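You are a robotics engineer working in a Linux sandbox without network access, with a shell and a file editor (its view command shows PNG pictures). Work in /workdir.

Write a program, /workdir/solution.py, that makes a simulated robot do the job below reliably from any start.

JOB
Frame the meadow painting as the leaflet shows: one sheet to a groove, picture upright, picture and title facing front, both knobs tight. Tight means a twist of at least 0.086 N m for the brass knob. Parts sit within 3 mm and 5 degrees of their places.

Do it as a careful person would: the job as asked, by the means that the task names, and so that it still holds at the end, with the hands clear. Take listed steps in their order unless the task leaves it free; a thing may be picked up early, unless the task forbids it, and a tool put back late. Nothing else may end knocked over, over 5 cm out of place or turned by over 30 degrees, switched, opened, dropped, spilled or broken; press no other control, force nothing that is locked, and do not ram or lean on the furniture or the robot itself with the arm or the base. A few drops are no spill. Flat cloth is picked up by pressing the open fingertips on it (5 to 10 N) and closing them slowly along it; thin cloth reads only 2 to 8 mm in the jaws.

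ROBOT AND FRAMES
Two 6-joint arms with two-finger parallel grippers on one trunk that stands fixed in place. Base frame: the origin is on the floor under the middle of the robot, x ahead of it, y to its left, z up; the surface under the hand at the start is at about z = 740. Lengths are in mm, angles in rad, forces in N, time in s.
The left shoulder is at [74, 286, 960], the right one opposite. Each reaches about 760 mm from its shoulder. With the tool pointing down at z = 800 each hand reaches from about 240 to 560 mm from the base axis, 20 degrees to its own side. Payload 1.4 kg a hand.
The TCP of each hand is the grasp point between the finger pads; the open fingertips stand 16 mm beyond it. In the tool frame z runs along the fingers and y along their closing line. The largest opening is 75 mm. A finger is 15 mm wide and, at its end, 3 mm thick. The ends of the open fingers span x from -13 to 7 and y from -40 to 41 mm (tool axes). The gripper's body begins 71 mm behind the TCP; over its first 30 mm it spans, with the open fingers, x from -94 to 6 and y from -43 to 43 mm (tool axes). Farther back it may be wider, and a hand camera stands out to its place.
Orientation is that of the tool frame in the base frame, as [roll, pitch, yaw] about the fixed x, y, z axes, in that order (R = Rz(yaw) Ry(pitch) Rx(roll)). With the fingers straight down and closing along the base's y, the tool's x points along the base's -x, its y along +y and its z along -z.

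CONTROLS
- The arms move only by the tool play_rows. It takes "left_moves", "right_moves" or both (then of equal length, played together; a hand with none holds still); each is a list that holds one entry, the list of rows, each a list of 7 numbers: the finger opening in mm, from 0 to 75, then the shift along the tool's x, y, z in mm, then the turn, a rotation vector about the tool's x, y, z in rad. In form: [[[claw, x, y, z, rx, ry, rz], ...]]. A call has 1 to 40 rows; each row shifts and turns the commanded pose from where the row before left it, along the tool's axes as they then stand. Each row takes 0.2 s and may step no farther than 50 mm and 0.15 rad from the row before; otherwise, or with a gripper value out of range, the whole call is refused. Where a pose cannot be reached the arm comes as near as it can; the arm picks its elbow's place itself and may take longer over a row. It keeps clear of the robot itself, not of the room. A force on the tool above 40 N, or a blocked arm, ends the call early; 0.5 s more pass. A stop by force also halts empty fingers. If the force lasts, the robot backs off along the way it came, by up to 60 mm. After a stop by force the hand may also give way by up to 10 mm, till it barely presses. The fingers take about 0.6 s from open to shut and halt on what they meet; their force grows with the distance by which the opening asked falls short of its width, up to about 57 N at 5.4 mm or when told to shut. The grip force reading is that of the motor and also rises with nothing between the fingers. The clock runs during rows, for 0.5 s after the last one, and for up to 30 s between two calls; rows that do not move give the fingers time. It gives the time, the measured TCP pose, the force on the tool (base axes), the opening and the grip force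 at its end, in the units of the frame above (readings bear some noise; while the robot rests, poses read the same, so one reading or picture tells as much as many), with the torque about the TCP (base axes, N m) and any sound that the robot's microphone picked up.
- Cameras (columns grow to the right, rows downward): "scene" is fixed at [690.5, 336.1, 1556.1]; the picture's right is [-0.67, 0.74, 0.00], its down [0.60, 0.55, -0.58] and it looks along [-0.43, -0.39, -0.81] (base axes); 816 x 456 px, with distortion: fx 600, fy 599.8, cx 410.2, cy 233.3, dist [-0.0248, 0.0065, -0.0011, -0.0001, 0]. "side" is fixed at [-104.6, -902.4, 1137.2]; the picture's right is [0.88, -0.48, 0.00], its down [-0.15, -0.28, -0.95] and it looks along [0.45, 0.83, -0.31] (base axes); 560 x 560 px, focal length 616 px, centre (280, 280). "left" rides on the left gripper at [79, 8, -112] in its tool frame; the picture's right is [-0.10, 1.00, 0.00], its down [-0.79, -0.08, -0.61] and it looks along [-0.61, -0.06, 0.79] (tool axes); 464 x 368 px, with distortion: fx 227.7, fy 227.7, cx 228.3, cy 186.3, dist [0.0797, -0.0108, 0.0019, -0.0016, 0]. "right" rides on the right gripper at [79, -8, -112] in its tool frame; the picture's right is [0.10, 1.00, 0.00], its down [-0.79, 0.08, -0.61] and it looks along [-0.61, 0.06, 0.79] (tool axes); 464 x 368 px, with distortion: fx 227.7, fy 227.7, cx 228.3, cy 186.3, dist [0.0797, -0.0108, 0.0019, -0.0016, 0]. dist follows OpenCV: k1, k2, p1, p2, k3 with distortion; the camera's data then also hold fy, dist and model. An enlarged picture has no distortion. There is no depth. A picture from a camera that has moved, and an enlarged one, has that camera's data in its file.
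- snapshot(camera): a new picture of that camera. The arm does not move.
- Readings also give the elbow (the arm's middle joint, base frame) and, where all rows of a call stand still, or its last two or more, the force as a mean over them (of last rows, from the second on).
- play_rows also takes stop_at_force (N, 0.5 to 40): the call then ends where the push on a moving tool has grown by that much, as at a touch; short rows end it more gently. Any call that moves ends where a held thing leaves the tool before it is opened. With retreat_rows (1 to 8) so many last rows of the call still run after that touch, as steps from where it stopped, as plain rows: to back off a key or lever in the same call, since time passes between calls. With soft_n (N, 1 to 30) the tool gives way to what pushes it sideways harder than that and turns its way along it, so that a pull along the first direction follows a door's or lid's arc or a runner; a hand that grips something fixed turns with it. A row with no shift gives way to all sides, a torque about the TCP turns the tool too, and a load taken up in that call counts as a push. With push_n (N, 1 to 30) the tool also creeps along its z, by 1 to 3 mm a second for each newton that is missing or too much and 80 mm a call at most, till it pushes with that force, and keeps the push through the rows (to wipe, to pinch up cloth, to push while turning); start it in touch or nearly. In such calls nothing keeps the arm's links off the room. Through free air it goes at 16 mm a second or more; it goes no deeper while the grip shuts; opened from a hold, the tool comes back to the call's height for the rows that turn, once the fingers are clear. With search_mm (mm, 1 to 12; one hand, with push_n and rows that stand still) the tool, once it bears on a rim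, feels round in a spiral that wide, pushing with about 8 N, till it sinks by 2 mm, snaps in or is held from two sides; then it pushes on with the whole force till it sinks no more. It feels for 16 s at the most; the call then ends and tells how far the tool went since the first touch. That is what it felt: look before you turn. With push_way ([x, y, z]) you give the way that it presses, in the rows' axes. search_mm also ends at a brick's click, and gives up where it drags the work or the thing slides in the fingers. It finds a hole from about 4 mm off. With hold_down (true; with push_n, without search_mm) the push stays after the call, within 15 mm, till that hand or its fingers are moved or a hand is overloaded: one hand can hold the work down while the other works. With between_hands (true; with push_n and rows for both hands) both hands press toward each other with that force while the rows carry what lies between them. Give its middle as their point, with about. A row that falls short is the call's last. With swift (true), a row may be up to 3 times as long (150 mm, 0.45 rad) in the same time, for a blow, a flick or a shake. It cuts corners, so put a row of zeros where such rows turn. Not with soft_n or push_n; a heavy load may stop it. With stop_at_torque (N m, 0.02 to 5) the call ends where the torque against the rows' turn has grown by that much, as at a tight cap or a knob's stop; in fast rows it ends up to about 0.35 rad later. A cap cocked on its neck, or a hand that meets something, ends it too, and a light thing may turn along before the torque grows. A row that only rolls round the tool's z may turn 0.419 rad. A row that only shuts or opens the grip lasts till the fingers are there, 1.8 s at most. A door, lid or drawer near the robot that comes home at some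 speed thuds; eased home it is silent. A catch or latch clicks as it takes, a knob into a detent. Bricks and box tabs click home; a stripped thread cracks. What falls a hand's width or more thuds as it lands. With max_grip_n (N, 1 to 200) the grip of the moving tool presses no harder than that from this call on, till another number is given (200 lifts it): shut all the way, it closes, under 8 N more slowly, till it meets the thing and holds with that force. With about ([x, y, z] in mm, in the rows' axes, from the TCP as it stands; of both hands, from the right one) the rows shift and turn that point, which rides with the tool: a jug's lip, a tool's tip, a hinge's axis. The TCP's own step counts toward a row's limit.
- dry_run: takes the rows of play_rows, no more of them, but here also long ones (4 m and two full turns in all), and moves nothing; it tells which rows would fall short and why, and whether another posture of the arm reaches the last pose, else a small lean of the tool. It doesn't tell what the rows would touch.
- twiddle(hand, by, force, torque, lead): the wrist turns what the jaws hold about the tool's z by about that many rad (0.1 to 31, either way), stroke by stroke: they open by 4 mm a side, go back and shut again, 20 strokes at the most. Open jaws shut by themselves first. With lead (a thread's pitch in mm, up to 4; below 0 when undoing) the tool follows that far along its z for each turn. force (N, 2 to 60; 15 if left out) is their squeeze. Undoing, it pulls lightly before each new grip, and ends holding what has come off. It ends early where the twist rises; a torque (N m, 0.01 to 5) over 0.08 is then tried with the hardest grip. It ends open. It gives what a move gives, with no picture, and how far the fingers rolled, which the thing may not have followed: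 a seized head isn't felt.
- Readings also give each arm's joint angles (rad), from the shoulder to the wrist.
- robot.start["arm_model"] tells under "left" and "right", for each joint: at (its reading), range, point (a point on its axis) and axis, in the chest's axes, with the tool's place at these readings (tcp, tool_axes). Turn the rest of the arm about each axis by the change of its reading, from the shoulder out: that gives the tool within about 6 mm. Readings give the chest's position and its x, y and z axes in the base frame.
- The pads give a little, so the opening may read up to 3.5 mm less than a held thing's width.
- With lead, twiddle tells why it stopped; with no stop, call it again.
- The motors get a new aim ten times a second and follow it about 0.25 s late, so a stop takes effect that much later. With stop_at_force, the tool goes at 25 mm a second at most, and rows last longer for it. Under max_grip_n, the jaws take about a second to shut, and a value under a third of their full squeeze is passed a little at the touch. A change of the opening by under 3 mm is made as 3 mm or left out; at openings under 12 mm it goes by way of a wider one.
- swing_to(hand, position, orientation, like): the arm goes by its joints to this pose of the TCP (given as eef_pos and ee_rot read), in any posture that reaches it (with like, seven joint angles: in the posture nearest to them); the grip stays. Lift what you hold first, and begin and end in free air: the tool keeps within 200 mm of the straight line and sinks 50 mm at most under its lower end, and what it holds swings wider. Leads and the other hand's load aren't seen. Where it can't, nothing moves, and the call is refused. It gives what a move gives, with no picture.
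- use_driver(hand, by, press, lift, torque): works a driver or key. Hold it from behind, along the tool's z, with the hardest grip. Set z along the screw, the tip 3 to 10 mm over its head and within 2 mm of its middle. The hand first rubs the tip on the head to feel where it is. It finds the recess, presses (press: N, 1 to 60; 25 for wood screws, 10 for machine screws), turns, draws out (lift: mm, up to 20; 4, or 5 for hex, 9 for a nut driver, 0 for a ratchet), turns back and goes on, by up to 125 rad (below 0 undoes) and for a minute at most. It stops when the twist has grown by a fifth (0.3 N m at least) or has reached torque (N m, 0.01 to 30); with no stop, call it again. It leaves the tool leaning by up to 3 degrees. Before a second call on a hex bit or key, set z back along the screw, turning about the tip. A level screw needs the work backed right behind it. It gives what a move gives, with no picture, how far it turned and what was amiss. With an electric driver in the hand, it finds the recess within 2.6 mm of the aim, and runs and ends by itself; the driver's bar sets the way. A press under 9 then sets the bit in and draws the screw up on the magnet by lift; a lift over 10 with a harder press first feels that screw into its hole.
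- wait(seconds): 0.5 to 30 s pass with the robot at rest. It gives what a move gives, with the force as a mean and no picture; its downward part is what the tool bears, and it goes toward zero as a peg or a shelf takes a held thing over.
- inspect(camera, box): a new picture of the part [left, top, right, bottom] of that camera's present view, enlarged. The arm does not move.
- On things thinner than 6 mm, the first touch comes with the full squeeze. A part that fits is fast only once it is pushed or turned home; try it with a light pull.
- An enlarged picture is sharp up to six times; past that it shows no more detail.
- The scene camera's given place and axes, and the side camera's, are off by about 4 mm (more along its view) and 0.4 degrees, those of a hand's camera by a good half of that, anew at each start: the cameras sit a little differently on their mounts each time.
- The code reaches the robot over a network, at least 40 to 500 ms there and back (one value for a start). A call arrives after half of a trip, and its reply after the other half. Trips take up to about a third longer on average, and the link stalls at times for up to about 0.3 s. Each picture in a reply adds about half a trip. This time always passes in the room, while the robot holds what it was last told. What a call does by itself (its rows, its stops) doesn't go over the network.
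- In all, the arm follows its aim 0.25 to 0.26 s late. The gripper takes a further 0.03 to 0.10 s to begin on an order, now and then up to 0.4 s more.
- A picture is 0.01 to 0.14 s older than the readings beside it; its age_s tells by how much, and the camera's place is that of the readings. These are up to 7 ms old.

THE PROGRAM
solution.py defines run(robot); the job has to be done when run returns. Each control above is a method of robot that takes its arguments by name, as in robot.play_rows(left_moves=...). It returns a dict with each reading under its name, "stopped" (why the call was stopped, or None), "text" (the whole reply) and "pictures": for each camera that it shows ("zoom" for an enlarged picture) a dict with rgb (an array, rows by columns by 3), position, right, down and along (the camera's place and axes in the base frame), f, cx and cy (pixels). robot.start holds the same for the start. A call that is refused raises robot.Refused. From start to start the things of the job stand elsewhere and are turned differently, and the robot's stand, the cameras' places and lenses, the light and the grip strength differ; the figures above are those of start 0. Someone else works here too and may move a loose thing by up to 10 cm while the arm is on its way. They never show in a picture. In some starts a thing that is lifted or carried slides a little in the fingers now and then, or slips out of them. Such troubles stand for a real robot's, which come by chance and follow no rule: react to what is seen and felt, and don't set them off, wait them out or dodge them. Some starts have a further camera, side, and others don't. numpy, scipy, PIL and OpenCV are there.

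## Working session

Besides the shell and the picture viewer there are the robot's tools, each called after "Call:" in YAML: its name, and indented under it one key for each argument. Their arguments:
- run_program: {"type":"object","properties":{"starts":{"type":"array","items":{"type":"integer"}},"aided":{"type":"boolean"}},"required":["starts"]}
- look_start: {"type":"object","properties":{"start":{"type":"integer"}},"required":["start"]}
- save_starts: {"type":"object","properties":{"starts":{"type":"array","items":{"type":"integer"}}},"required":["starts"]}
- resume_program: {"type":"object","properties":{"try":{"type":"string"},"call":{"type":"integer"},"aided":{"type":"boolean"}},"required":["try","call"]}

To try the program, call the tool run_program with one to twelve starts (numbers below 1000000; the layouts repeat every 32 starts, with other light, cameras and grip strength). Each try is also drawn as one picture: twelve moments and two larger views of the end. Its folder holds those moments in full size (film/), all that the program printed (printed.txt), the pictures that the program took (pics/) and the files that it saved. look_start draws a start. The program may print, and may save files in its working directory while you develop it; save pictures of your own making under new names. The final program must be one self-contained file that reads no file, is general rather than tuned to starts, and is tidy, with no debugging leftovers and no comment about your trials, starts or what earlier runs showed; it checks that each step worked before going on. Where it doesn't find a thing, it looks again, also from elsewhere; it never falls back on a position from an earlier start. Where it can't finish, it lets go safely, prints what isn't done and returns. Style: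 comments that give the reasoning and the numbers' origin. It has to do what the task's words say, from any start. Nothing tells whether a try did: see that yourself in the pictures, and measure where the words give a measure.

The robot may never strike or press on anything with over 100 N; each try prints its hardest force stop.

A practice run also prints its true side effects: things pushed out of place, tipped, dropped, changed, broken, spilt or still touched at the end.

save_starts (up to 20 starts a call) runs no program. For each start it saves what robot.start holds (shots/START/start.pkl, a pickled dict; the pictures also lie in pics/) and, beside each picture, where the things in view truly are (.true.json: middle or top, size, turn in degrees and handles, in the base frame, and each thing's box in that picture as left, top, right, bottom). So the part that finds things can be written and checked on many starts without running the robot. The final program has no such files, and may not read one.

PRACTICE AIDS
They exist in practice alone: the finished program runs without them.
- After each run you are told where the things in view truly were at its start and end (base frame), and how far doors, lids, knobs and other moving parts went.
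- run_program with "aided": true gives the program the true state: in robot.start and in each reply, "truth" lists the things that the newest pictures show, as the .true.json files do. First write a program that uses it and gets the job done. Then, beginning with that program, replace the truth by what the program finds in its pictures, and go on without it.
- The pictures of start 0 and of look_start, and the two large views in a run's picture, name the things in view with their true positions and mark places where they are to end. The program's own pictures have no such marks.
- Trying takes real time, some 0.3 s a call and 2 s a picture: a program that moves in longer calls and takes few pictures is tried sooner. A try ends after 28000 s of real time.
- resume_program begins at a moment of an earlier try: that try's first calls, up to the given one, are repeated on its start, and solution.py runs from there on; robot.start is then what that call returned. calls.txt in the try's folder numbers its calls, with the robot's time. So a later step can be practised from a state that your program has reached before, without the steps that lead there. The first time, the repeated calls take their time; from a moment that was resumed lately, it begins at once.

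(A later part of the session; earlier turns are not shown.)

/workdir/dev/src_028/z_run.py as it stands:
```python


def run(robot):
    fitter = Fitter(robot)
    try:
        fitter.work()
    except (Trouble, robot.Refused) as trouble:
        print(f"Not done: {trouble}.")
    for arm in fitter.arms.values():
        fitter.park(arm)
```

```bash
cd /workdir && cat dev/src/h_find.py
```

```text
# ---------------------------------------------------------------------------
# Finding the things
# ---------------------------------------------------------------------------

LARGE = {"board": BOARD_Z, "foot": FOOT_Z, "rack": RACK_Z, "leaflet": TABLE_Z}
TILE = 125.0  # half the width of a patch that is searched at a time; more than anyone moves a thing
TILES = [np.array([x, y, TABLE_Z]) for y in range(-575, 576, 230) for x in (290, 520)]  # all that the hands reach


def square(middle, reach):
    return middle + reach * np.array([(x, y, 0) for x in (-1, 0, 1) for y in (-1, 0, 1)])


class Seeker(Worker):

    def explore(self):
        """Find the large things roughly, and by them the flaws of the arms."""
        for name, (base, pose) in STORED.items():
            self.put(name, pose, base)
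        for look in range(4):
            pictures = [self.picture(camera) for camera in self.fixed]
            for name in LARGE:
                guesses = np.concatenate([self.guesses(name, middle + 60 * X, TILE) for middle in TILES])
                self.put(name, scan(pictures, self.assembly(name), guesses, 14)[0].astype(float))
            for arm in self.arms.values():
                self.park(arm)
            # The first look only serves to get the hands out of the view.
            if look and self.survey():
                return
        raise Trouble("the hands' cameras do not recognise the bench")

    def assembly(self, name):
        """A thing with all that stands on it, as one body."""
        if not self.things(name):
            return SHAPES[name]
        whole = Shape().join(SHAPES[name], np.eye(4))
        for part in self.things(name):
            whole = whole if part == "clear pane" else whole.join(SHAPES[part], self.poses[part])
        return whole

    def berths(self, name):
        """The places that are made for a part, each as holder and pose."""
        found = [("foot", SEATS[name])] + [STORED.get(name) or SLOTS[name]]
        found += [(holder, pose @ FLIP) for holder, pose in found if name not in SHEETS + KNOBS]
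        return [(holder, pose) for holder, pose in found if holder in self.holder]

    def guesses(self, name, middle, reach):
        """Poses in which a thing may lie within reach of that place, 14 mm apart for a large one and else 5 mm."""
        if name in LARGE:
            # These stand upright and face the robot, more or less.
            step, lying_poses, turns = 14, shift(z=LARGE[name] - TABLE_Z)[None], np.arange(-42, 43, 6)
        else:
            step, lying_poses, turns = 5, rests(SHAPES[name]), np.arange(0, 360, 10)
        offsets = np.arange(-reach, reach + 1, step)
        spots = np.array([(middle[0] + x, middle[1] + y, TABLE_Z) for x in offsets for y in offsets])
        for base in [base for base in ("board", "foot", "rack") if base in self.holder and name not in LARGE]:
            spots[SHAPES[base].gap(carry(inv(self.pose(base)), spots + 5 * Z)) < 0, 2] = LARGE[base]
        poses = np.tile((frame(rot(turns[:, None] * DEG * Z))[:, None] @ lying_poses).astype(np.float32), (len(spots), 1, 1, 1, 1))
        poses[..., :3, 3] += spots[:, None, None]
        berths = [] if name in LARGE else [self.pose(holder) @ pose for holder, pose in self.berths(name)]
        near = [pose for pose in berths if np.abs(pose[:2, 3] - middle[:2]).max() < reach + 20]
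        return np.r_[poses.reshape(-1, 4, 4), np.reshape(near, (-1, 4, 4)).astype(np.float32)]

    def overview(self):
        """Clear the fixed cameras' view, and set their poses right by the large things."""
        for arm in self.arms.values():
            self.park(arm)
        names = [name for base in LARGE if base in self.holder for name in self.family(base)]
        for camera in self.fixed:
            view = self.view(camera, self.picture(camera), names)
            fit = Fit({**self.all_poses(), camera: np.eye(4)}, {camera: spread(8, 0.5)}, [view]).solve()
            self.lenses[camera].pose = rigid(view.picture.pose @ fit[camera])

    def free_watch(self, points, anew=False):
        """Take the nearer free hand to where its camera shows most of the points; that hand, or None.

        With `anew`, a view that differs from the present one is preferred.
        """
        target, poses = points.mean(axis=0), self.all_poses()

        def cost(lens):
            sight, old = (unit(target - each.pose[:3, 3]) for each in (lens, self.lens(arm.hand)))
            hidden = ~lens.shows(carry(inv(lens.pose), points) * (1.1, 1.1, 1))
            for shape, chain in self.view(arm.hand, lens, [], [lens.pose]).screens:
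                to_body = inv(place(poses, chain))
                hidden |= shape.hides(carry(to_body, points), carry(to_body, lens.pose[:3, 3]))
            # Steep views show no heights, flat ones no holes.
            return 3 * hidden.mean() + abs(sight[2] + 0.65) - anew * min(2 * np.linalg.norm(sight - old), 1)

        for arm in sorted(self.arms.values(), key=lambda arm: np.linalg.norm(arm.points[0] - target)):
            if not self.things(arm.hand) and (self.watch(arm, target, cost)
                                              or self.park(self.other(arm)) and self.watch(arm, target, cost)):
                return arm.hand
        return None

    def suspects(self, name, middle, by_hand):
        """Likeness and pose of the best matches in one patch, as the fixed cameras show it or a hand's camera."""
        shape, patch = self.assembly(name), square(middle, TILE)
        cameras = [self.free_watch(patch)] if by_hand else self.fixed
        pictures = [self.picture(camera, square(middle, TILE + np.ptp(shape.corners, axis=0).max() / 2)) for camera in cameras
                    if camera and self.lens(camera).shows(carry(inv(self.lens(camera).pose), patch)).any()]
        for picture in pictures:
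            self.explain(picture)
        found = scan(pictures, shape, self.guesses(name, middle, TILE), 14 if name in LARGE else 5, 6) if pictures else []
        # Among the many edges of the floor or a hand anything fits somehow, but no better than it does beside.
        beside = frame(np.tile(np.eye(3), (9, 1, 1)), square(np.zeros(3), 22))
        values = [np.mean([likeness(picture, shape, beside @ pose, 1) for picture in pictures], axis=0) for pose in found]
        return [(value[4] - np.median(value), pose) for value, pose in zip(values, found) if self.room_for(name, pose)]

    def explain(self, picture):
        """Strike out the edges of the things that are not sought, and all that is printed on them."""
        names = [name for name in self.known() if not self.lost & set(self.chain(name))]
        view = View(picture, [picture.pose], {name: (SHAPES[name], self.chain(name)) for name in names})
        if names:
            view.trace(self.poses, 2)
            picture.explained[tuple(picture.pixels(view.seen).round().astype(int).T[::-1])] = 1
        for name in {*SHEETS, "leaflet"} & {*names}:
            corners = carry(inv(picture.pose) @ self.pose(name), SHAPES[name].corners)
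            if corners[:, 2].min() > 30:
                cv2.fillConvexPoly(picture.explained, cv2.convexHull(picture.pixels(corners).astype(np.int32)), 1)
        picture.explained = cv2.dilate(picture.explained, np.ones((5, 5)))

    def room_for(self, name, pose):
        """Whether most of a thing at that pose would be outside of all others."""
        beads = carry(pose, BEADS[name])
        gaps = [SHAPES[thing].gap(carry(inv(self.pose(thing)), beads)) for thing in self.known() if name not in self.chain(thing)]
        return np.mean(np.min(gaps, axis=0) < -1) < 0.4

    def confirm(self, name, pose):
        """Look closely at a suspect from two sides. If it is there, it is put on the bench in the pose that fits best."""
        shape, rivals = self.assembly(name), None
        focus = carry(pose, shape.corners)
        middle = focus.mean(axis=0)
        self.put(name, pose.astype(float))
        for anew in (False, True):
            hand = self.free_watch(focus[::len(focus) // 24 + 1], anew)
            if hand is None:
                return False
            picture = self.picture(hand, np.r_[focus + 20, focus - 20])
            if rivals is None:
                guesses = np.r_[self.guesses(name, pose[:3, 3] if name in LARGE else middle, 20), [pose]]
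                rivals = [(0, guess) for guess in scan([picture], shape, guesses, 14 if name in LARGE else 4, 5)]
                # Which way round a part lies shows only in its small edges, so both ways are tried in full.
                rivals += [(0, shift(*middle) @ FLIP @ shift(*-middle) @ guess) for _, guess in rivals[:name == "title block"]]
            fits = []
            for score, guess in rivals:
                self.put(name, guess)
                doubts = {name: lying(4, 2) if name in LARGE else spread(3, 5), hand: HAND_DOUBT}
                fit = Fit(self.all_poses(), doubts, [self.view(hand, picture, self.family(name))]).solve()
                fits += [(score + fit.score(), fit)] * bool(fit.sees(*fit.bodies) and self.room_for(name, fit[name]))
            if not fits:
                return False
            rivals = [(score, fit[name]) for score, fit in sorted(fits, key=lambda pair: -pair[0])]
            self.put(name, rivals[0][1])
        self.lost.remove(name)
        for holder, berth in [] if name in LARGE else self.berths(name):
            far, angle = apart(self.pose(holder) @ berth, rivals[0][1])
            if far < 6 and (angle < 6 or name in KNOBS):
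                self.put(name, inv(self.pose(holder)) @ rivals[0][1], holder)
        return True

    def locate(self, name):
        """Make sure of a thing's pose. If it is not where it was, seek it nearby and then everywhere."""
        self.lost.add(name)
        nearby = [np.array([*self.pose(name)[:2, 3], TABLE_Z])] if name in self.holder else []
        if nearby and self.confirm(name, self.pose(name)):
            return
        for by_hand, middles in itertools.product((False, True), (nearby, TILES)):
            if middles and not by_hand:
                self.overview()
            found = [suspect for middle in middles for suspect in self.suspects(name, middle, by_hand)]
            poses = [pose for _, pose in sorted(found, key=lambda suspect: -suspect[0])]
            places = [carry(pose, SHAPES[name].corners).mean(axis=0) for pose in poses]
            poses = [pose for k, pose in enumerate(poses) if not k or cdist(places[k:k + 1], places[:k]).min() > 30]
            if any(self.confirm(name, pose) for pose in poses[:4]):
                return
        raise Trouble(f"the {name} is nowhere to be seen")
```

```bash
cd /workdir && sed -n 1,270p dev/src/i_job.py
```

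```text
# ---------------------------------------------------------------------------
# Taking, handing over and fitting the parts
# ---------------------------------------------------------------------------

AWAY = shift(z=-BACK_OFF)
# The play of the parts in the frame. An upright has 0.4 mm in its mortise, and tilts at a touch.
PLAY = {**dict.fromkeys(POSTS, spread((0.3, 0.3, 0.15), (0.6, 0.5, 1))), "bottom rail": spread(0.3, 0.2),
        "top rail": spread((1, 1, 0.3), (0.3, 0.5, 0.5))}
# How far from its seat a part may be when it has been let go.
LEEWAY = {**dict.fromkeys(SEATS, spread((1, 1, 1.5), 0.7)), "bottom rail": spread((1.5, 0.5, 1.5), (0.5, 6, 0.7)),
          **dict.fromkeys(SHEETS, spread((0.4, 0.6, 4), (0.7, 0.2, 0.3)))}
TIGHT = 0.086  # N m
# On a knob the pads slip at 0.0055 N m for each newton of grip: the light grip gives 0.07 N m, the first firm one 0.2.
LIGHT_GRIP, FIRM_GRIPS = 12, [36] * 8 + [45] * 4 + [200] * 4


def vagueness(information):
    """The doubt in mm that this information leaves about some spots. Their height matters least."""
    return np.sqrt(np.einsum("sii,i->s", np.linalg.inv(information + np.eye(3) / 3 ** 2), [1, 1, 0.25]).mean())


def around(points, reach):
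    return np.concatenate([points + corner for corner in itertools.product((-reach, reach), repeat=3)])


class Fitter(Seeker):

    def __init__(self, robot):
        super().__init__(robot)
        self.failures = 0  # of the present step
        self.tight = set()  # the knobs that have been tightened

    def hold(self, name):
        """The present hold on a part, as a list of one grasp."""
        return Grasps(inv(self.poses[name]), self.grasp[name].widths, 0, self.grasp[name].fits)

    def slide(self, name):
        """The doubt about a held part: flat pads let it slide along them and turn about their closing line."""
        hold = inv(self.poses[name])
        turns, zero = hold[:3, :3], np.zeros((3, 3))
        adjoint = np.block([[turns, np.cross(np.eye(3), hold[:3, 3]) @ turns], [zero, turns]])
        return adjoint @ spread((1.5, 0.4, 1.5), (0.3, 1.3, 0.4))

    def loose(self, name):
        """The doubts about a part that is not in a hand, and about what it stands on."""
        holder = self.holder[name]
        if holder is None:
            return {name: lying(2.5, 1) if name == "foot" else spread(2, 2)}
        if name in SHEETS:
            # The fingers set a sheet upright as they shut, so its lean does not matter.
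            return {holder: lying(2, 0.6)}
        return {name: PLAY[name] if name in POSTS else lying(2, 2), holder: lying(2, 0.6)}

    def take(self, arm, name, grasp):
        tool, width = grasp.tools[0], grasp.widths[0]
        start = self.pose(name) @ tool
        self.make_way(arm, [start @ AWAY, start, shift(z=LIFT) @ start])
        self.set_claw(arm, open_width(name, width))
        self.travel(arm, arm.solve(start @ AWAY)[0])
        holder, focus = self.holder[name], around(carry(self.pose(name), SHAPES[name].corners), 20)
        self.look([arm.hand], self.loose(name), focus, self.family(holder) if holder else ())
        self.close_on(arm, name, grasp)
        if name != "foot":
            arm.trail = [shift(z=LIFT) @ arm.pose(arm.goal)]
            self.glide(arm, *arm.trail, stride=5)

    def close_on(self, arm, name, grasp):
        target = self.pose(name) @ grasp.tools[0]
        self.settle(arm, target @ shift(z=-0.8 * BACK_OFF), 1.5, run_up=[target @ AWAY])
        self.settle(arm, target, 1.0, rounds=3)
        pose = self.pose(name)
        self.set_claw(arm, 0, max_grip_n=200)
        if not self.grips(arm, grasp):
            self.lost |= set() if self.holder[name] in HANDS else set(self.loose(name))
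            raise Trouble(f"the {arm.hand} hand missed the {name}")
        # The pads centre the part between them and turn its faces their way.
        off = untwist(inv(arm.pose()) @ pose @ grasp.tools[0]) * (1, 0, 1, 0, 1, 0)
        self.put(name, twist(off) @ inv(grasp.tools[0]), arm.hand)
        self.grasp[name], arm.trail = grasp, []

    def let_go(self, arm, name, holder, room=75):
        pose, width = self.pose(name), self.grasp[name].widths[0]
        self.set_claw(arm, min(open_width(name, width), width + room))
        self.put(name, pose if holder is None else inv(self.pose(holder)) @ pose, holder)
        self.back_off(arm)

    def back_off(self, arm):
        arm.trail, arm.ahead = [arm.pose(arm.goal) @ AWAY], []
        self.glide(arm, *arm.trail, stride=6)

    def hand_over(self, giver, name, grasp, pose):
        taker = self.other(giver)
        self.travel(giver, giver.solve(pose @ inv(self.poses[name]))[0])
        self.set_claw(taker, open_width(name, grasp.widths[0]))
        self.travel(taker, taker.solve(self.pose(name) @ grasp.tools[0] @ AWAY)[0])
        self.look(HANDS, {name: self.slide(name), giver.hand: HAND_DOUBT})
        width = self.grasp[name].widths[0]
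        self.close_on(taker, name, grasp)
        self.set_claw(giver, open_width(name, width))
        self.back_off(giver)

    # Fitting -----------------------------------------------------------------

    def site(self, name, side=0):
        """The foot's pose. For what goes on the uprights, it is turned and shifted as their tops are, or one side's."""
        foot, seat = self.pose("foot"), SEATS[name]
        if not seat[2, 3]:
            return foot
        side = np.sign(seat[1, 3]) or side
        tops = np.array([carry(self.poses[post], (0, 0, seat[2, 3] + DEPTHS[name])) for post in POSTS])
        middle, across = (1 - side, 1 + side) @ tops / 2, np.arctan2(*(tops[1] - tops[0])[:2]) / DEG
        return foot @ level(*middle[:2], 0, -across) @ shift(-FRAME_X, -side * POST_Y)

    def framework(self, name, doubt):
        """This doubt about a part, and the doubts about the foot and the other wooden parts on it."""
        for post in set(POSTS) & set(self.things("foot")):
            # Left alone an upright settles, so what was last seen of its tilt only counts in part.
            self.poses[post] = blend(SEATS[post], self.poses[post], 0.6)
        others = [part for part in self.things("foot") if part in PLAY and part != name]
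        return {name: doubt, "foot": lying(1.2, 0.4), **{part: PLAY[part] for part in others}}

    def measure(self, arm, name):
        """Fit the held part and the frame. The free hand looks from new sides till no direction is left in doubt."""
        observer, doubts = self.other(arm), self.framework(name, self.slide(name))
        spots, views, known, fit = carry(self.pose(name), SPOTS[name]), [], np.zeros((1, 3, 3)), None

        def promise(camera, lens):
            return self.view(camera, lens, list(doubts), [lens.pose]).insight(self.all_poses(), name, spots)

        def shoot(camera):
            picture = self.picture(camera, around(spots, 26))
            # The observer may move on, so each of its pictures has an error of its own.
            eye = [picture.pose, f"picture {len(views)}"] if camera == observer.hand else None
            views.append(self.view(camera, picture, list(doubts), eye))

        for camera in (arm.hand, observer.hand, *self.fixed):
            told = promise(camera, self.lens(camera))
            if np.einsum("sii->s", told).max() > 3:  # a fifth of what a good view tells
                shoot(camera)
                known = known + told
        for _ in range(3):
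            # Two good views that are 40 degrees apart leave 0.8 mm.
            if vagueness(known) > (0.55 if self.failures else 0.8) and self.watch(
                    observer, spots.mean(axis=0), lambda lens: 4 * vagueness(known + promise(observer.hand, lens)),
                    limit=4 * 0.85 * vagueness(known)):
                shoot(observer.hand)
            elif fit:
                break
            if not views:
                raise Trouble(f"no camera can see the {name}")
            fit = self.match(views, {**doubts, arm.hand: HAND_DOUBT})
            known = sum(view.insight(fit.poses(), name, spots, found=True) for view in views)
        self.believe(fit)

    def tools(self, name, poses, side=0):
        """The tool's poses at which the held part has these poses in the frame of its site."""
        return self.site(name, side) @ np.array(poses) @ inv(self.poses[name])

    def steer(self, arm, name, *poses, side=0, stride=2):
        self.glide(arm, *self.tools(name, poses, side), stride=stride)

    def aim_at(self, arm, name, start, pose, point, side=0, check=None):
        """Come from the start and bring that point of the part to where it is at this pose, as the cameras see it."""
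        onward, miss = unit(pose[:3, 3] - start[:3, 3]), np.inf
        for _ in range(4):
            first, last = self.tools(name, [start, pose], side)
            self.settle(arm, last, 0.7, carry(self.poses[name], point), [first])
            if np.linalg.norm(miss) < 2:  # so small a correction needs no new look
                return
            self.measure(arm, name)
            if check:
                check()
            miss = carry(inv(self.site(name, side)) @ self.pose(name), point) - carry(pose, point)
            if np.linalg.norm(np.cross(miss, onward)) < 0.8 and abs(miss @ onward) < 1.5:
                return

    def lag(self, arm, onward):
        """How far the hand stays short of where it was sent, along a direction in the foot's frame."""
        return (arm.pose(arm.goal) - arm.pose())[:3, 3] @ self.pose("foot")[:3, :3] @ onward

    def above(self, name):
        """Height of a part over its seat."""
        return (inv(self.pose("foot")) @ self.pose(name))[2, 3] - SEATS[name][2, 3]

    def insert(self, arm, name, way):
        """Lower a part with tenons or holes into its seat. Their chamfers catch it from 1.9 mm off."""
        depth, seat = DEPTHS[name], shift(z=SEATS[name][2, 3] - way[-1][2, 3]) @ way[-1]
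        self.aim_at(arm, name, shift(z=depth + 10) @ seat, shift(z=depth + 3) @ seat, np.mean(SPOTS[name], axis=0))
        # The arm gives 2 mm for each newton, so going past the rim or the seat only presses lightly.
        inside = shift(z=depth - 7) @ seat
        self.steer(arm, name, inside)
        if self.above(name) > depth - 2.7:
            # Friction can hold a chamfer on the rim; a small circle works it loose.
            self.steer(arm, name, *(shift(*rot(k * Z) @ (3.5, 0, -2)) @ inside for k in range(7)), inside)
        if self.above(name) > depth - 1.7:
            # A knob that has caught its thread would lift the frame, so it takes a look to say that it is not on.
            self.measure(arm, name)
            if self.above(name) > depth - 1.7:
                raise Trouble(f"the {name} did not go in")
        if name not in KNOBS:
            self.steer(arm, name, shift(z=-4) @ seat, stride=2.5)
            self.measure(arm, name)
            if self.above(name) > 1.7:
                raise Trouble(f"the {name} did not go home")
        self.steer(arm, name, shift(z=-1) @ way[-1])

    def thread(self, arm, name, mouth, gate, width):
        """Get a part in between the uprights, where it has 1 mm of room a side at most.

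        Tipped by 5 degrees, it goes in by one corner; that pushes its upright aside to make room for the other. At
        the pose `mouth` the part's leading edge lies along the y of the `gate`, and it goes on against the gate's z.
        """
        def tipped(side, out, height, degrees=5):
            corner = side * width / 2
            return gate @ shift(0, corner + side * out, height) @ turn(X, -degrees * side) @ shift(0, -corner) @ inv(gate) @ mouth

        def corner(side):
            return carry(inv(mouth) @ gate, (0, side * width / 2, 0))

        def advance(pose, side):
            self.steer(arm, name, pose, side=side)
            if self.lag(arm, -gate[:3, 2]) > 3.8:  # friction alone makes up to 2 mm
                raise Trouble(f"a corner of the {name} met an upright")

        def check(side, depth):
            post = POSTS[side > 0]
            across, _, height = carry(inv(self.pose(post) @ inv(SEATS[post]) @ gate) @ self.pose(name), corner(side))
            if height > -depth or name in SHEETS and abs(across) > GROOVE_PITCH / 2:
                raise Trouble(f"a corner of the {name} missed its way")

        side = max((-1, 1), key=lambda side: arm.room(arm.solve(self.tools(name, [tipped(side, -2.5, 4)])))[0])
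        self.steer(arm, name, tipped(side, 0, 12, 0), stride=10)
        self.aim_at(arm, name, tipped(side, -2.5, 11), tipped(side, -2.5, 4), corner(side), side)
        advance(tipped(side, -2.5, -4.5), side)
        self.aim_at(arm, name, tipped(side, 1.5, -3), tipped(side, 1.5, -6), corner(-side), -side, lambda: check(side, 2.5))
        advance(tipped(side, 1.5, -14.5), -side)
        self.steer(arm, name, tipped(side, 1, -20, 1))
        self.measure(arm, name)
        check(side, 10)
        check(-side, 10)

    def fit_sheet(self, arm, name, way):
        mouth = shift(z=DEPTHS[name]) @ SEATS[name]
        self.thread(arm, name, mouth, mouth, SHEET_WIDTH)
        tips = carry(self.tools(name, way[-1]), [(-6, 0, 16), (6, 0, 16)])[:, 2].min()
        # However the sheet sits in the fingers, their tips stop just above the sheets that are in.
        end = shift(z=FOOT_Z + RAIL_FLOOR + SHEET_HEIGHT + 3.5 - tips) @ way[-1]
        self.steer(arm, name, shift(z=-30) @ mouth, end, stride=7)

    def fit_rail(self, arm, name, way):
        corners = carry(way[1], SHAPES[name].corners)
        lead = corners[corners[:, 0].argmax()]
        gate = shift(FRAME_X - 16, 0, lead[2]) @ turn(Y, -90)
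        self.thread(arm, name, shift(FRAME_X - 16 - lead[0]) @ way[1], gate, RAIL_LENGTH)
        self.steer(arm, name, way[1], shift(z=12) @ way[-1], stride=3)
        self.aim_at(arm, name, shift(z=12) @ way[-1], shift(z=5) @ way[-1], (0, 0, -RAIL_TENON))
        self.steer(arm, name, shift(z=-1) @ way[-1])
        self.set_claw(arm, open_width(name, 32))
        # The front finger follows the rail up to where its front face belongs, which pushes the tenon into the slot.
        tool = inv(self.pose("foot")) @ arm.pose()
        tip = min(carry(tool, [(0, side * arm.opening / 2, 16) for side in (-1, 1)]), key=lambda tip: tip[0])
        self.glide(arm, *(self.pose("foot") @ shift(x, 0, 7 - tip[2]) @ tool for x in (2, FRAME_X - 14 - tip[0])), stride=1.5)

    def fit_part(self, arm, name):
        way = ways(name)[self.fitting(arm, name, self.hold(name))[:, 0].argmax()]
        tools = self.tools(name, way)
        tools = np.r_[tools, tools[-1:] @ AWAY]
        self.make_way(arm, tools)
```

```bash
cd /workdir && sed -n 271,540p dev/src/i_job.py; cat dev/src/z_run.py
```

```text
        self.travel(arm, arm.solve(tools[0])[0])
        arm.ahead = arm.solve(tools)
        self.measure(arm, name)
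        (self.fit_sheet if name in SHEETS else self.fit_rail if name == "bottom rail" else self.insert)(arm, name, way)
        self.let_go(arm, name, "foot", 14)
        self.check(name)

    def check(self, name):
        """See how a part sits that should now be in its seat."""
        self.poses[name] = shift(z=THREAD * (name in KNOBS)) @ SEATS[name]
        focus = around(carry(self.pose(name), SHAPES[name].corners), 12)
        self.look(self.lenses, self.framework(name, LEEWAY[name]), focus)

    def press(self, name):
        """Press a part home with shut fingertips: from 7 mm past its seat, the soft arm does so with about 4 N."""
        way = np.array([shift(z=z) @ SEATS[name] for z in (-7, 0, max(self.above(name), 0) + 10)])
        ease, arm, push = self.choose(PRESSES[name], {arm: self.ease(arm, name, self.pose("foot") @ way[1:], PRESSES[name])
                                                      for arm in self.arms.values()})
        if ease <= 0:
            raise Trouble(f"no hand can press the {name} home")
        end, _, start = self.pose("foot") @ way @ push.tools[0]
        self.make_way(arm, [start @ AWAY, start, end])
        self.set_claw(arm, 0)
        self.travel(arm, arm.solve(start @ AWAY)[0])
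        self.look([arm.hand], self.framework(name, LEEWAY[name]))
        end, _, start = self.pose("foot") @ way @ push.tools[0]
        self.settle(arm, start, 1)
        self.glide(arm, end, stride=3)
        self.retreat(arm)
        self.set_claw(arm, 40)
        self.check(name)

    # The knobs ---------------------------------------------------------------

    def knob_gap(self, arm, name):
        """Look at a knob on its stud; how far it stands above the top rail."""
        doubts = {name: spread((0.3, 0.3, 1), (0.5, 0.5, 0)), "foot": lying(2, 0.7)}
        self.look([arm.hand], doubts, carry(self.pose(name), 3 * BEADS[name]), ["top rail"])
        return self.poses[name][2, 3] - self.poses["top rail"][2, 3] - TOP_HEIGHT

    def screw(self, name):
        """Run a knob down with a grip so light that it slips at the stop; then tighten it with a firmer one."""
        length, arm, grasp = self.stroke(name)
        if length < 40:
            raise Trouble(f"no hand can turn the {name}")
        wide = open_width(name, grasp.widths[0])

        def tool(degrees):
            # Toward the end the fingertips stay up, clear of the rail.
            spot = shift(*self.poses[name][:2, 3], max(self.poses[name][2, 3] - 0.5, TOP_Z + 2))
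            return self.pose("foot") @ spot @ turn(Z, -degrees) @ grasp.tools[0]

        def swing(start, end):
            self.glide(arm, *map(tool, np.linspace(start, end, int(abs(end - start) / 7) + 2)[1:]))

        def centre():
            gap = self.knob_gap(arm, name)
            self.settle(arm, tool(0), 1.2)
            return gap

        def work(grip, ends):
            """Turn on to each of these angles with this grip, or with none; the mean torque read at them."""
            if grip:
                self.set_claw(arm, 0, max_grip_n=grip)
                if not self.grips(arm, grasp):
                    raise Trouble(f"the {arm.hand} hand missed the {name}")
            torques = []
            for start, end in zip((0, *ends), ends):
                swing(start, end)
                torques.append(self.reply[arm.hand + "_ft_torque"][2])
            self.set_claw(arm, wide)
            swing(ends[-1], 0)
            return np.mean(torques)

        self.make_way(arm, [tool(0) @ AWAY, *map(tool, range(0, length + 1, 30))])
        self.set_claw(arm, wide)
        self.travel(arm, arm.solve(tool(0) @ AWAY)[0])
        self.knob_gap(arm, name)
        self.settle(arm, tool(0) @ shift(z=-15), 1.2)
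        self.settle(arm, tool(0), 1.2)
        gaps = [np.inf, centre()]
        # The gap is seen to about 0.4 mm, so a small one that no longer shrinks also means that the knob is down.
        while gaps[-1] > 0.35 and not gaps[-2] - 0.25 < gaps[-1] < 1.2:
            if len(gaps) > 12:
                raise Trouble(f"the {name} does not run down")
            for _ in range(int(min(gaps[-1] + 0.2, 1.2) / PITCH * 360 / length) + 1):
                work(LIGHT_GRIP, [length])
            gaps.append(centre())
        # Short strokes, since this twist is nearly enough to turn the frame. The joints' friction is taken off it.
        ends, twists = range(7, 43, 7), [0.0]
        friction = work(0, ends)
        for grip in FIRM_GRIPS:
            twists.append(work(grip, ends) - friction)
            if min(twists[-2:]) > TIGHT + 0.03:
                self.tight.add(name)
                return self.back_off(arm)
            centre()
        raise Trouble(f"the {name} does not get tight")

    # Making ready ------------------------------------------------------------

    def foot_goal(self):
        """The place nearest to the handiest one that the foot can slide to, clear of all things."""
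        foot, others = self.pose("foot"), [name for name in self.known() if self.holder[name] is None and name != "foot"]

        def room(poses):
            beads = carry(poses, BEADS["foot"])
            return np.array([SHAPES[name].gap(carry(inv(self.pose(name)), beads)).min(axis=-1) for name in others])

        goals = [level(x, foot[1, 3] + y, FOOT_Z, angle)
                 for x in range(380, 560, 10) for y in range(-40, 41, 10) for angle in range(-12, 13, 4)]
        need = np.minimum(room(foot[None]) - 1, 14)  # it ends up to 6 mm from where it is sent
        for goal in sorted(goals, key=lambda goal: unhandy(goal) + apart(goal, foot)[0] / 200):
            if (room(np.array([blend(foot, goal, part) for part in (1, 0.8, 0.6, 0.4, 0.2)])) > need).all():
                return goal
        return foot

    def draw_foot(self):
        """Slide the foot to a handier place, lifted just enough to take most of its weight."""
        goal = self.foot_goal()
        if unhandy(self.pose("foot")) < max(unhandy(goal) + 0.5, 1):
            return
        way = [shift(z=2) @ blend(self.pose("foot"), goal, part) for part in (0, 0.25, 0.5, 0.75, 1)]
        eases = {arm: np.minimum(self.taking(arm, "foot"), self.ease(arm, "foot", way, GRASPS["foot"])) for arm in self.arms.values()}
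        ease, arm, grasp = self.choose(GRASPS["foot"], eases)
        if ease <= 0:
            return
        self.take(arm, "foot", grasp)
        hold = inv(self.poses["foot"])
        # Under the foot's weight the hand sags by about 6 mm, and friction holds it back by about as much.
        beyond = shift(*5 * unit(goal[:3, 3] - self.pose("foot")[:3, 3])) @ goal @ hold
        self.glide(arm, shift(z=10) @ arm.pose(arm.goal), shift(z=10) @ beyond, beyond, stride=4)
        self.leave_foot(arm)
        self.look([arm.hand], {"foot": lying(3, 2)})

    def leave_foot(self, arm):
        self.relax(arm)
        self.let_go(arm, "foot", None)
        self.put("foot", level(*self.pose("foot")[:2, 3], FOOT_Z, heading(self.pose("foot"))))

    def fetch_early(self, name):
        """Stand a part at a handier place if it could not be taken well once the frame is up."""
        if self.holder[name] not in HANDS:
            later = self.finished(name).first_hold(name)[0]
            if later > GOOD - 0.15:
                return
            plans = [(*self.stopover(name, arm, GRASPS[name], self.taking(arm, name)), arm) for arm in self.arms.values()]
            ease, hold, _, arm = max(plans, key=lambda plan: plan[0])
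            if ease <= max(later, 0):
                return
            self.take(arm, name, hold)
        arm = self.arms[self.holder[name]]
        ease, _, pose = self.stopover(name, arm, self.hold(name), np.ones(1))
        if ease <= 0:
            raise Trouble(f"there is no place for the {name}")
        self.set_down(arm, name, pose)

    def set_down(self, arm, name, pose):
        tool = pose @ inv(self.poses[name])
        self.make_way(arm, [shift(z=LIFT) @ tool, tool, tool @ AWAY])
        self.travel(arm, arm.solve(shift(z=LIFT) @ tool)[0])
        self.look([arm.hand], {name: self.slide(name)})
        tool = pose @ inv(self.poses[name])
        self.settle(arm, shift(z=5) @ tool, 1)
        self.glide(arm, shift(z=-1.5) @ tool, stride=2)
        self.let_go(arm, name, None)
        self.put(name, pose)

    # The whole job -----------------------------------------------------------

    def seated(self, name):
        """Whether a part was last seen in its place; a knob may still be at the top of its thread."""
        if self.holder.get(name) != "foot" or name in self.lost:
            return False
        if name in KNOBS:
            return np.linalg.norm(self.poses[name][:3, 3] - SEATS[name][:3, 3]) < THREAD + 2
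        far, angle = np.min([apart(self.poses[name], way) for way in (SEATS[name], SEATS[name] @ FLIP)[:1 + name.endswith("rail")]], axis=0)
        # The top rail goes along with the uprights' tilt.
        return far < (5 if name == "top rail" else 2.2) and angle < 3.5

    def bring(self, name):
        """Get a part into its place, changing the grip on the way as often as it takes."""
        for _ in range(8):
            if self.seated(name):
                return self.screw(name) if name in KNOBS else None
            if self.holder[name] == "foot" and name in PRESSES:
                self.press(name)
            elif self.holder[name] not in HANDS:
                ease, arm, grasp = self.first_hold(name)
                if ease <= 0:
                    raise Trouble(f"there is no way to take the {name}")
                self.take(arm, name, grasp)
            else:
                self.pass_on(self.arms[self.holder[name]], name)
        raise Trouble(f"the {name} does not stay in its place")

    def pass_on(self, arm, name):
        """Fit a held part if that is easy from this hold, else hand it over or set it down."""
        hold = self.hold(name)
        direct = self.fitting(arm, name, hold).max()
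        plans = [(direct + 0.15, functools.partial(self.fit_part, arm, name))]
        for relay in [False] * (name not in SMALL) + [True] * bool(name in RELAYS and hold.fits[0]):
            if max(ease for ease, _ in plans) < GOOD - 0.15 * relay:
                ease, _, grasp, pose = self.meeting(name, arm, hold, np.ones(1), 4, relay)
                plans.append((ease, functools.partial(self.hand_over, arm, name, grasp, pose)))
        if max(ease for ease, _ in plans) < GOOD - 0.15 and name not in RELAYS:
            ease, _, pose = self.stopover(name, arm, hold, np.ones(1))
            plans.append((ease, functools.partial(self.set_down, arm, name, pose)))
        ease, step = max(plans, key=lambda plan: plan[0])
        if ease <= 0:
            raise Trouble(f"there is no way to fit the {name}")
        step()

    def withdraw(self, arm):
        """Back a hand out of whatever it was doing."""
        if "foot" in self.things(arm.hand):
            self.leave_foot(arm)
        for held in self.things(arm.hand):
            if arm.claw > 0:
                self.let_go(arm, held, None)
        self.retreat(arm)

    def persist(self, step, *arguments, tries=10):
        """Do a step, once all things are found. After a mishap, get the hands clear and begin it anew."""
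        for self.failures in range(tries):
            try:
                for arm in self.arms.values() if self.failures else ():
                    self.withdraw(arm)
                for name in SHAPES:  # the large things come first
                    if name in self.lost:
                        self.locate(name)
                return step(*arguments)
            except (Trouble, self.robot.Refused) as trouble:
                print(f"Trouble: {trouble}.")
        raise Trouble(f"{tries} tries at one step have failed")

    def work(self):
        self.explore()
        self.persist(self.draw_foot)
        self.persist(self.fetch_early, "title block")
        for name in SEATS:
            self.persist(self.bring, name)

    def undone(self):
        return [name for name in SEATS if not self.seated(name) or name in KNOBS and name not in self.tight]

    def put_away(self, arm, name):
        """Stand a held part back where it is kept, or else on any free spot."""
        hold = self.hold(name)
        free = [self.pose(holder) @ pose for holder, pose in self.berths(name) if holder != "foot"]
        pose = next((pose for pose in free if self.taking(arm, name, pose, hold)[0] > 0 and self.room_for(name, pose)), None)
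        pose = self.stopover(name, arm, hold, np.ones(1))[2] if pose is None else pose
        if pose is None:
            raise Trouble(f"there is no place for the {name}")
        self.set_down(arm, name, pose)

    def finish(self, arm):
        """Leave a hand empty and clear of everything."""
        self.withdraw(arm)
        for name in self.things(arm.hand):
            self.put_away(arm, name)
        self.park(arm)


def unhandy(foot):
    """How far a pose of the foot is from where both hands reach all of the frame; up to 1 is good enough."""
    x, y = foot[:2, 3]
    return max((432 - x) / 14, (x - 432) / 30) + max(abs(y) - 60, 0) / 150 + abs(heading(foot)) / 14


def run(robot):
    fitter = Fitter(robot)
    for stage in (fitter.work, *(functools.partial(fitter.finish, arm) for arm in fitter.arms.values())):
        try:
            stage()
        except (Trouble, robot.Refused) as trouble:
            print(f"Giving up: {trouble}.")
    print(f"Not done: {', '.join(fitter.undone())}." if fitter.undone() else "The painting is framed.")
```

```bash
cd /workdir && cat dev/src/g_worker.py
```

```text
# ---------------------------------------------------------------------------
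# Moving and looking
# ---------------------------------------------------------------------------

HAND_DOUBT = spread(1.1, 0.2)  # twice what the fitted flaws typically leave of a hand's error
FIXED_DOUBT = spread((2, 2, 3), 0.1)  # and what is left of a fixed camera's, once it is set right
DOWN = turn(Y, 180)
PARKED = {"left": shift(235, 400, 1015) @ DOWN, "right": shift(235, -430, 1015) @ DOWN}


def lying(mm, degrees):
    """The doubt about a thing that stands on the table."""
    return spread((mm, mm, 0), (0, 0, degrees))


class Worker(Bench):
    """The bench together with the robot that works on it."""

    def __init__(self, robot):
        super().__init__(robot.start)
        self.robot, self.reply = robot, robot.start
        self.lenses = {camera: Lens(data) for camera, data in robot.start["pictures"].items()}
        self.fixed = [camera for camera in self.lenses if camera not in HANDS]
        self.grasp = {}  # with which each part was last taken

    def note(self, reply):
        self.reply = reply
        for hand, arm in self.arms.items():
            arm.joints, arm.opening = arm.inverse(arm.reading(reply))[0], round(reply[hand + "_gripper_width"])

    def play(self, arm, aims, **limits):
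        """Command these poses, a row each."""
        for first in range(0, len(aims), 40):
            rows, reached = [], arm.aim
            for aim in aims[first:first + 40]:
                # The robot rounds a row to 0.1 mm and 0.01 degrees; counting on from that keeps it from adding up.
                step = untwist(inv(reached) @ aim)
                rows.append([float(arm.claw), *step[:3].round(1).tolist(), *((step[3:] / DEG).round(2) * DEG).tolist()])
                reached = reached @ twist(np.array(rows[-1][1:]))
            self.note(self.robot.play_rows(**{arm.hand + "_moves": [rows]}, **limits))
            arm.aim = reached
            stopped = self.reply["stopped"] or apart(arm.aim, arm.reading(self.reply))[0] > 30 and "it fell short"
            if stopped:
                arm.aim, arm.goal, arm.trim = arm.reading(self.reply), arm.joints, np.zeros(3)
            for each in self.arms.values():
                for name in self.things(each.hand):
                    if each.claw == 0 and not self.grips(each, self.grasp[name]):
                        self.put(name, shift(*self.pose(name)[:2, 3], TABLE_Z) @ rests(SHAPES[name])[0])
                        self.lost.add(name)
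                        raise Trouble(f"the {name} slipped out of the {each.hand} hand")
            if stopped:
                raise Trouble(f"the {arm.hand} hand was stopped: {stopped}")

    def grips(self, arm, grasp):
        """Whether the opening suits this grasp. The pads give by up to 3.5 mm, on a sheet by 1 mm."""
        return max(grasp.widths[0] - 4.5, 0.5) < self.reply[arm.hand + "_gripper_width"] < grasp.widths[0] + 2.5

    def follow(self, arm, postures, stride=32.0, **limits):
        """Go through the postures in rows of `stride` mm at most, and of 0.13 rad, which is near the limit."""
        way = [arm.inverse(arm.aim)[0]]
        for posture in postures:
            fine = arm.forward(np.linspace(way[-1], posture, 9))
            steps = untwist(inv(fine[:-1]) @ fine[1:]) * 8
            rows = max(np.linalg.norm(steps[:, :3], axis=1).max() / stride,
                       np.linalg.norm(steps[:, 3:], axis=1).max() / min(0.13, stride / 100))
            way += list(np.linspace(way[-1], posture, int(rows) + 2)[1:])
        self.play(arm, arm.forward(np.array(way[1:])), **limits)

    def glide(self, arm, *poses, stride=10.0, **limits):
        """Take the tool along straight lines through these true poses."""
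        way = [arm.pose(arm.goal)]
        for pose in poses:
            far, angle = apart(way[-1], pose)
            count = int(max(far / stride, angle / 7.2)) + 1
            way += [blend(way[-1], pose, (k + 1) / count) for k in range(count)]
        postures = arm.solve(shift(*arm.trim) @ np.array(way[1:]))
        if arm.room(postures).min() < -0.02:
            raise Trouble(f"the {arm.hand} hand cannot reach there")
        arm.goal = arm.solve(poses[-1])[0]
        self.follow(arm, postures, 1.5 * stride, **limits)
        for pose in poses:
            loop = [k for k, old in enumerate(arm.trail) if max(apart(old, pose)) < 2]
            arm.trail = arm.trail[:loop[0] + 1] if loop else arm.trail + [pose]

    def retreat(self, arm):
        """Back out by the way that the hand came in."""
        if arm.claw == 0 and arm.opening > 0 and not self.things(arm.hand):
            self.set_claw(arm, min(arm.opening + 8, 75))
        trail, arm.trail, arm.ahead, arm.goal, arm.trim = arm.trail[::-1], [], [], arm.joints, np.zeros(3)
        self.glide(arm, arm.pose(), *trail, stride=5)

    def settle(self, arm, pose, tolerance, point=(0, 0, 0), run_up=(), rounds=5):
        """Glide to the pose and trim the command till the readings put that point of the tool where it belongs.

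        Friction holds the joints back by up to 2 mm against the way they go, so a run-up in the direction of the
        move that follows makes the trim hold good for that move.
        """
        miss = np.zeros(3)
        for _ in range(rounds):
            # The joints stick and slip by about a millimetre, so the whole miss would overshoot.
            arm.trim = np.clip(arm.trim + 0.7 * miss, -10, 10)
            self.glide(arm, *run_up, pose, stride=4)
            miss = carry(pose, point) - carry(arm.pose(), point)
            if np.linalg.norm(miss * (1, 1, 0.5)) < tolerance:  # height matters least
                return
            if np.linalg.norm(miss + arm.trim) > 13:
                raise Trouble(f"something is in the way of the {arm.hand} hand")

    def relax(self, arm):
        """Command the hand to where it is, so that it no longer presses."""
        arm.trim = np.zeros(3)
        self.glide(arm, arm.pose(), stride=4)

    def go(self, arm, posture):
        """Go to a posture round all things, if there is a way."""
        route = self.path(arm, posture)
        if route is not None:
            arm.slack, arm.trim, arm.goal, arm.trail, arm.ahead = np.eye(4), np.zeros(3), posture, [], []
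            # The arm trails its command and would cut corners, so it rests for a row at each.
            self.follow(arm, np.repeat(route[1:], 2, axis=0))
            arm.trail = [arm.pose(posture)]
        return route is not None

    def park(self, arm):
        home = arm.inverse(PARKED[arm.hand])[0]
        return np.abs(home - arm.joints).max() < 0.05 or self.go(arm, home)

    def travel(self, arm, posture):
        """Go to a posture. The other hand is sent home if it is in the way."""
        if not (self.go(arm, posture) or (self.park(self.other(arm)) and self.go(arm, posture))):
            raise Trouble(f"no free way for the {arm.hand} hand")

    def make_way(self, arm, tools):
        """Send the other hand home if it is near any of these poses of the tool."""
        other = self.other(arm)
        postures = arm.solve(np.array(tools))
        if arm.room(postures).min() < 0:
            raise Trouble(f"the {arm.hand} hand cannot reach there")
        middles, radii = self.company(arm, postures)
        if (between(middles, *self.company(other)) - radii).min() < 25:
            self.park(other)

    def set_claw(self, arm, opening, **limits):
        arm.claw = opening
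        self.play(arm, [arm.aim, arm.aim], **limits)

    # Looking -----------------------------------------------------------------

    def lens(self, camera):
        arm = self.arms.get(camera)
        return self.lenses[camera].at(arm.pose() @ arm.camera()) if arm else self.lenses[camera]

    def picture(self, camera, focus=None):
        """A new picture with its true pose, enlarged on the points of the focus if they fill little of it."""
        lens = self.lens(camera)
        pixels = np.array([(0, 0), lens.size]) if focus is None else lens.pixels(carry(inv(lens.pose), focus))
        low, high = np.clip(pixels.min(axis=0) - 8, 0, lens.size), np.clip(pixels.max(axis=0) + 8, 0, lens.size)
        # Past four times, the edges are wider than the fit's reach.
        half = lens.size * np.clip(((high - low) / lens.size).max(), 0.25, 1) / 2
        middle = np.clip((low + high) / 2, half, lens.size - half)
        if half[0] < 0.42 * lens.size[0]:
            box = [int(edge) for edge in (*(middle - half), *(middle + half))]
            picture = Picture(self.robot.inspect(camera=camera, box=box)["pictures"]["zoom"])
        else:
            picture = Picture(self.robot.snapshot(camera=camera)["pictures"][camera])
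        if camera in HANDS:
            # The arm creeps on after a move; the picture's own place is the newest reading.
            arm = self.arms[camera]
            arm.joints = arm.inverse(picture.pose @ inv(arm.eye))[0]
        picture.pose = self.lens(camera).pose
        return picture

    def view(self, camera, lens, names, eye=None):
        """The view of these things through a lens. Unless its chain is given, a hand's camera rides on the hand."""
        eye = eye or ([camera, self.arms[camera].camera()] if camera in HANDS else [lens.pose, camera])
        screens = [(SHAPES[name], self.chain(name)) for name in self.holder if name not in names]
        for hand, arm in self.arms.items():
            if hand == camera:
                screens.append((hand_shape(arm.opening), eye + [inv(arm.camera())]))
            else:
                middles, radii = arm.balls(arm.joints[None], hand_balls(arm.opening)[-6:])
                screens.append((Balls(middles[0], radii), []))
                screens.append((hand_shape(arm.opening), [hand if self.things(hand) else arm.pose()]))
        return View(lens, eye, {name: (SHAPES[name], self.chain(name)) for name in names}, screens)

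    def all_poses(self):
        return {**self.poses, **{hand: arm.pose() for hand, arm in self.arms.items()}}

    def match(self, views, doubts):
        """Fit the views' bodies, of which the first is the one that matters most."""
        eyes = {link: FIXED_DOUBT if link in self.fixed else HAND_DOUBT
                for view in views for link in view.camera if isinstance(link, str)}
        poses, doubts = {**dict.fromkeys(eyes, np.eye(4)), **self.all_poses()}, {**eyes, **doubts}
        name, *around = views[0].bodies
        fit = Fit(poses, doubts, views).solve(name)
        if fit.support(name) > 0.72 and not fit.misses(*around):
            return fit
        # Things slip and get pushed, so they are also sought farther off; that needs clearly better evidence.
        wider = Fit(poses, {thing: (5 if thing == name else 3.5) * doubt for thing, doubt in doubts.items()}, views)
        return wider if wider.solve(name).score() > fit.score() + 8 else fit

    def believe(self, fit):
        """Take over the fitted poses, unless the first body, or the others as a whole, are not there."""
        missing = [names[0] for names in (fit.bodies[:1], fit.bodies[1:]) if fit.misses(*names)]
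        if missing:
            self.lost |= {name for name in missing if self.holder[name] not in HANDS}
            raise Trouble(f"the {missing[-1]} is not where it should be")
        for name in fit.free:
            if name in HANDS:
                arm = self.arms[name]
                arm.slack = rigid(fit[name] @ inv(fit.prior[name]) @ arm.slack)
            elif name in self.poses:
                self.poses[name] = fit[name]

    def look(self, cameras, doubts, focus=None, beside=()):
        """Correct the doubted things' poses by those cameras that show the first of them, or else by the fixed ones."""
        names = [name for name in dict.fromkeys([*doubts, *beside]) if name in SHAPES]

        def shows(camera):
            view = self.view(camera, self.lens(camera), names[:1], [self.lens(camera).pose])
            view.trace(self.all_poses(), 2)
            return len(view.seen) >= 15

        cameras = list(filter(shows, cameras)) or list(filter(shows, self.fixed))
        if cameras:
            self.believe(self.match([self.view(camera, self.picture(camera, focus), names) for camera in cameras], doubts))

    def watch(self, arm, target, cost, limit=np.inf):
        """Take the arm's camera to look at the target from where the cost, a function of its lens, is low."""
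        joints, cameras = self.lookouts(arm, target, (170, 400))
        efforts = np.linalg.norm((joints - arm.joints) * LEVERS, axis=1) / 4000
        efforts += np.linalg.norm(target - cameras[:, :3, 3], axis=1) / 400
        pick = np.argsort(efforts + self.random.random(len(efforts)))[:90]
        costs = {k: cost(self.lenses[arm.hand].at(cameras[k])) for k in pick}
        best = sorted((k for k in pick if costs[k] < limit), key=lambda k: costs[k] + efforts[k])
        return any(self.go(arm, joints[k]) for k in best[:5])

    # Finding the arms' flaws -------------------------------------------------

    def survey(self, views=9):
        """Look at the three large things from postures that differ as much as they can, and fit the flaws to that."""
        bases, sightings = ("foot", "board", "rack"), []
        for arm in self.arms.values():
            choice = np.concatenate([self.lookouts(arm, self.pose(base)[:3, 3], (210, 380))[0] for base in bases])
            been = [arm.joints]
            while len(been) <= views and len(choice):
                novelty = cdist(choice, been).min(axis=1)
                # The first looks stay close to home, while little is known.
                pick = novelty.argmin() if len(been) == 1 else np.argsort(-novelty)[len(choice) // (4 * len(been))]
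                posture, choice = choice[pick], np.delete(choice, pick, axis=0)
                if not self.go(arm, posture):
                    continue
                been.append(posture)
                sightings += self.sight(arm, bases, spread(9, 3) if sum(s[0] is arm for s in sightings) < 6 else spread(3, 1))
                self.fit_flaws(bases, sightings)
            self.park(arm)
        return all(sum(s[0] is arm for s in sightings) >= 6 for arm in self.arms.values())

    def family(self, base):
        """A thing and the parts on it that show firm edges; the sheets lean in their slots."""
        return [base] + [name for name in self.things(base) if name not in SHEETS]

    def sight(self, arm, bases, doubt):
        """For each large thing in a new picture: arm, joints, its name, the camera's pose from it, and that pose's weight."""
        picture, sightings = self.picture(arm.hand), []
        view = self.view(arm.hand, picture, [name for base in bases for name in self.family(base)])
        whole = Fit(self.all_poses(), {arm.hand: doubt, **dict.fromkeys(bases, lying(2, 0.7))}, [view]).solve()
        for base in bases:
            views = [self.view(arm.hand, picture, self.family(base))]
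            fit = Fit(whole.poses(), {arm.hand: spread(5, 1.5)}, views).refine(views, self.family(base))
            if sum(fit.count.values()) > 45 and fit.support(base) > 0.4:
                covariance = fit.root(arm.hand) @ fit.root(arm.hand).T + spread(0.3, 0.07) ** 2
                sightings.append((arm, arm.joints, base, inv(fit[base]) @ fit[arm.hand] @ arm.camera(),
                                  np.linalg.inv(np.linalg.cholesky(covariance))))
        return sightings

    def fit_flaws(self, bases, sightings):
        """Least squares on both arms' flaws and the places of the large things."""
        if not sightings:
            return
        size, loose = FLAWS.size, lying(8, 3)[:, [0, 1, 5]]

        def unpack(z):
            flaws = {hand: FLAWS + FLAW_SPREAD * z[k * size:(k + 1) * size].reshape(FLAWS.shape) for k, hand in enumerate(HANDS)}
            return flaws, {base: self.poses[base] @ twist(loose @ part) for base, part in zip(bases, z[2 * size:].reshape(-1, 3))}

        def misses(z):
            (flaws, poses), found = unpack(z), [z]
            for hand, arm in self.arms.items():
                mine = [s[1:] for s in sightings if s[0] is arm]
                if mine:
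                    joints, names, cameras, weights = zip(*mine)
                    seen = np.array([poses[name] for name in names]) @ np.array(cameras) @ inv(arm.eye @ twist(flaws[hand][4]))
                    miss = np.einsum("nij,nj->ni", weights, untwist(inv(seen) @ arm.model(np.array(joints), flaws[hand])))
                    # A wrong sighting, or one of a thing that was moved, loses its say.
                    found.append((miss / (1 + (miss ** 2).sum(axis=1, keepdims=True) / 15) ** 0.35).ravel())
            return np.concatenate(found)

        known = [np.divide(arm.flaws - FLAWS, FLAW_SPREAD, out=np.zeros_like(FLAWS), where=FLAW_SPREAD > 0) for arm in self.arms.values()]
        flaws, poses = unpack(least_squares(misses, np.r_[np.ravel(known), np.zeros(3 * len(bases))], max_nfev=12).x)
        self.poses.update(poses)
        for hand, arm in self.arms.items():
            arm.flaws = flaws[hand]
```

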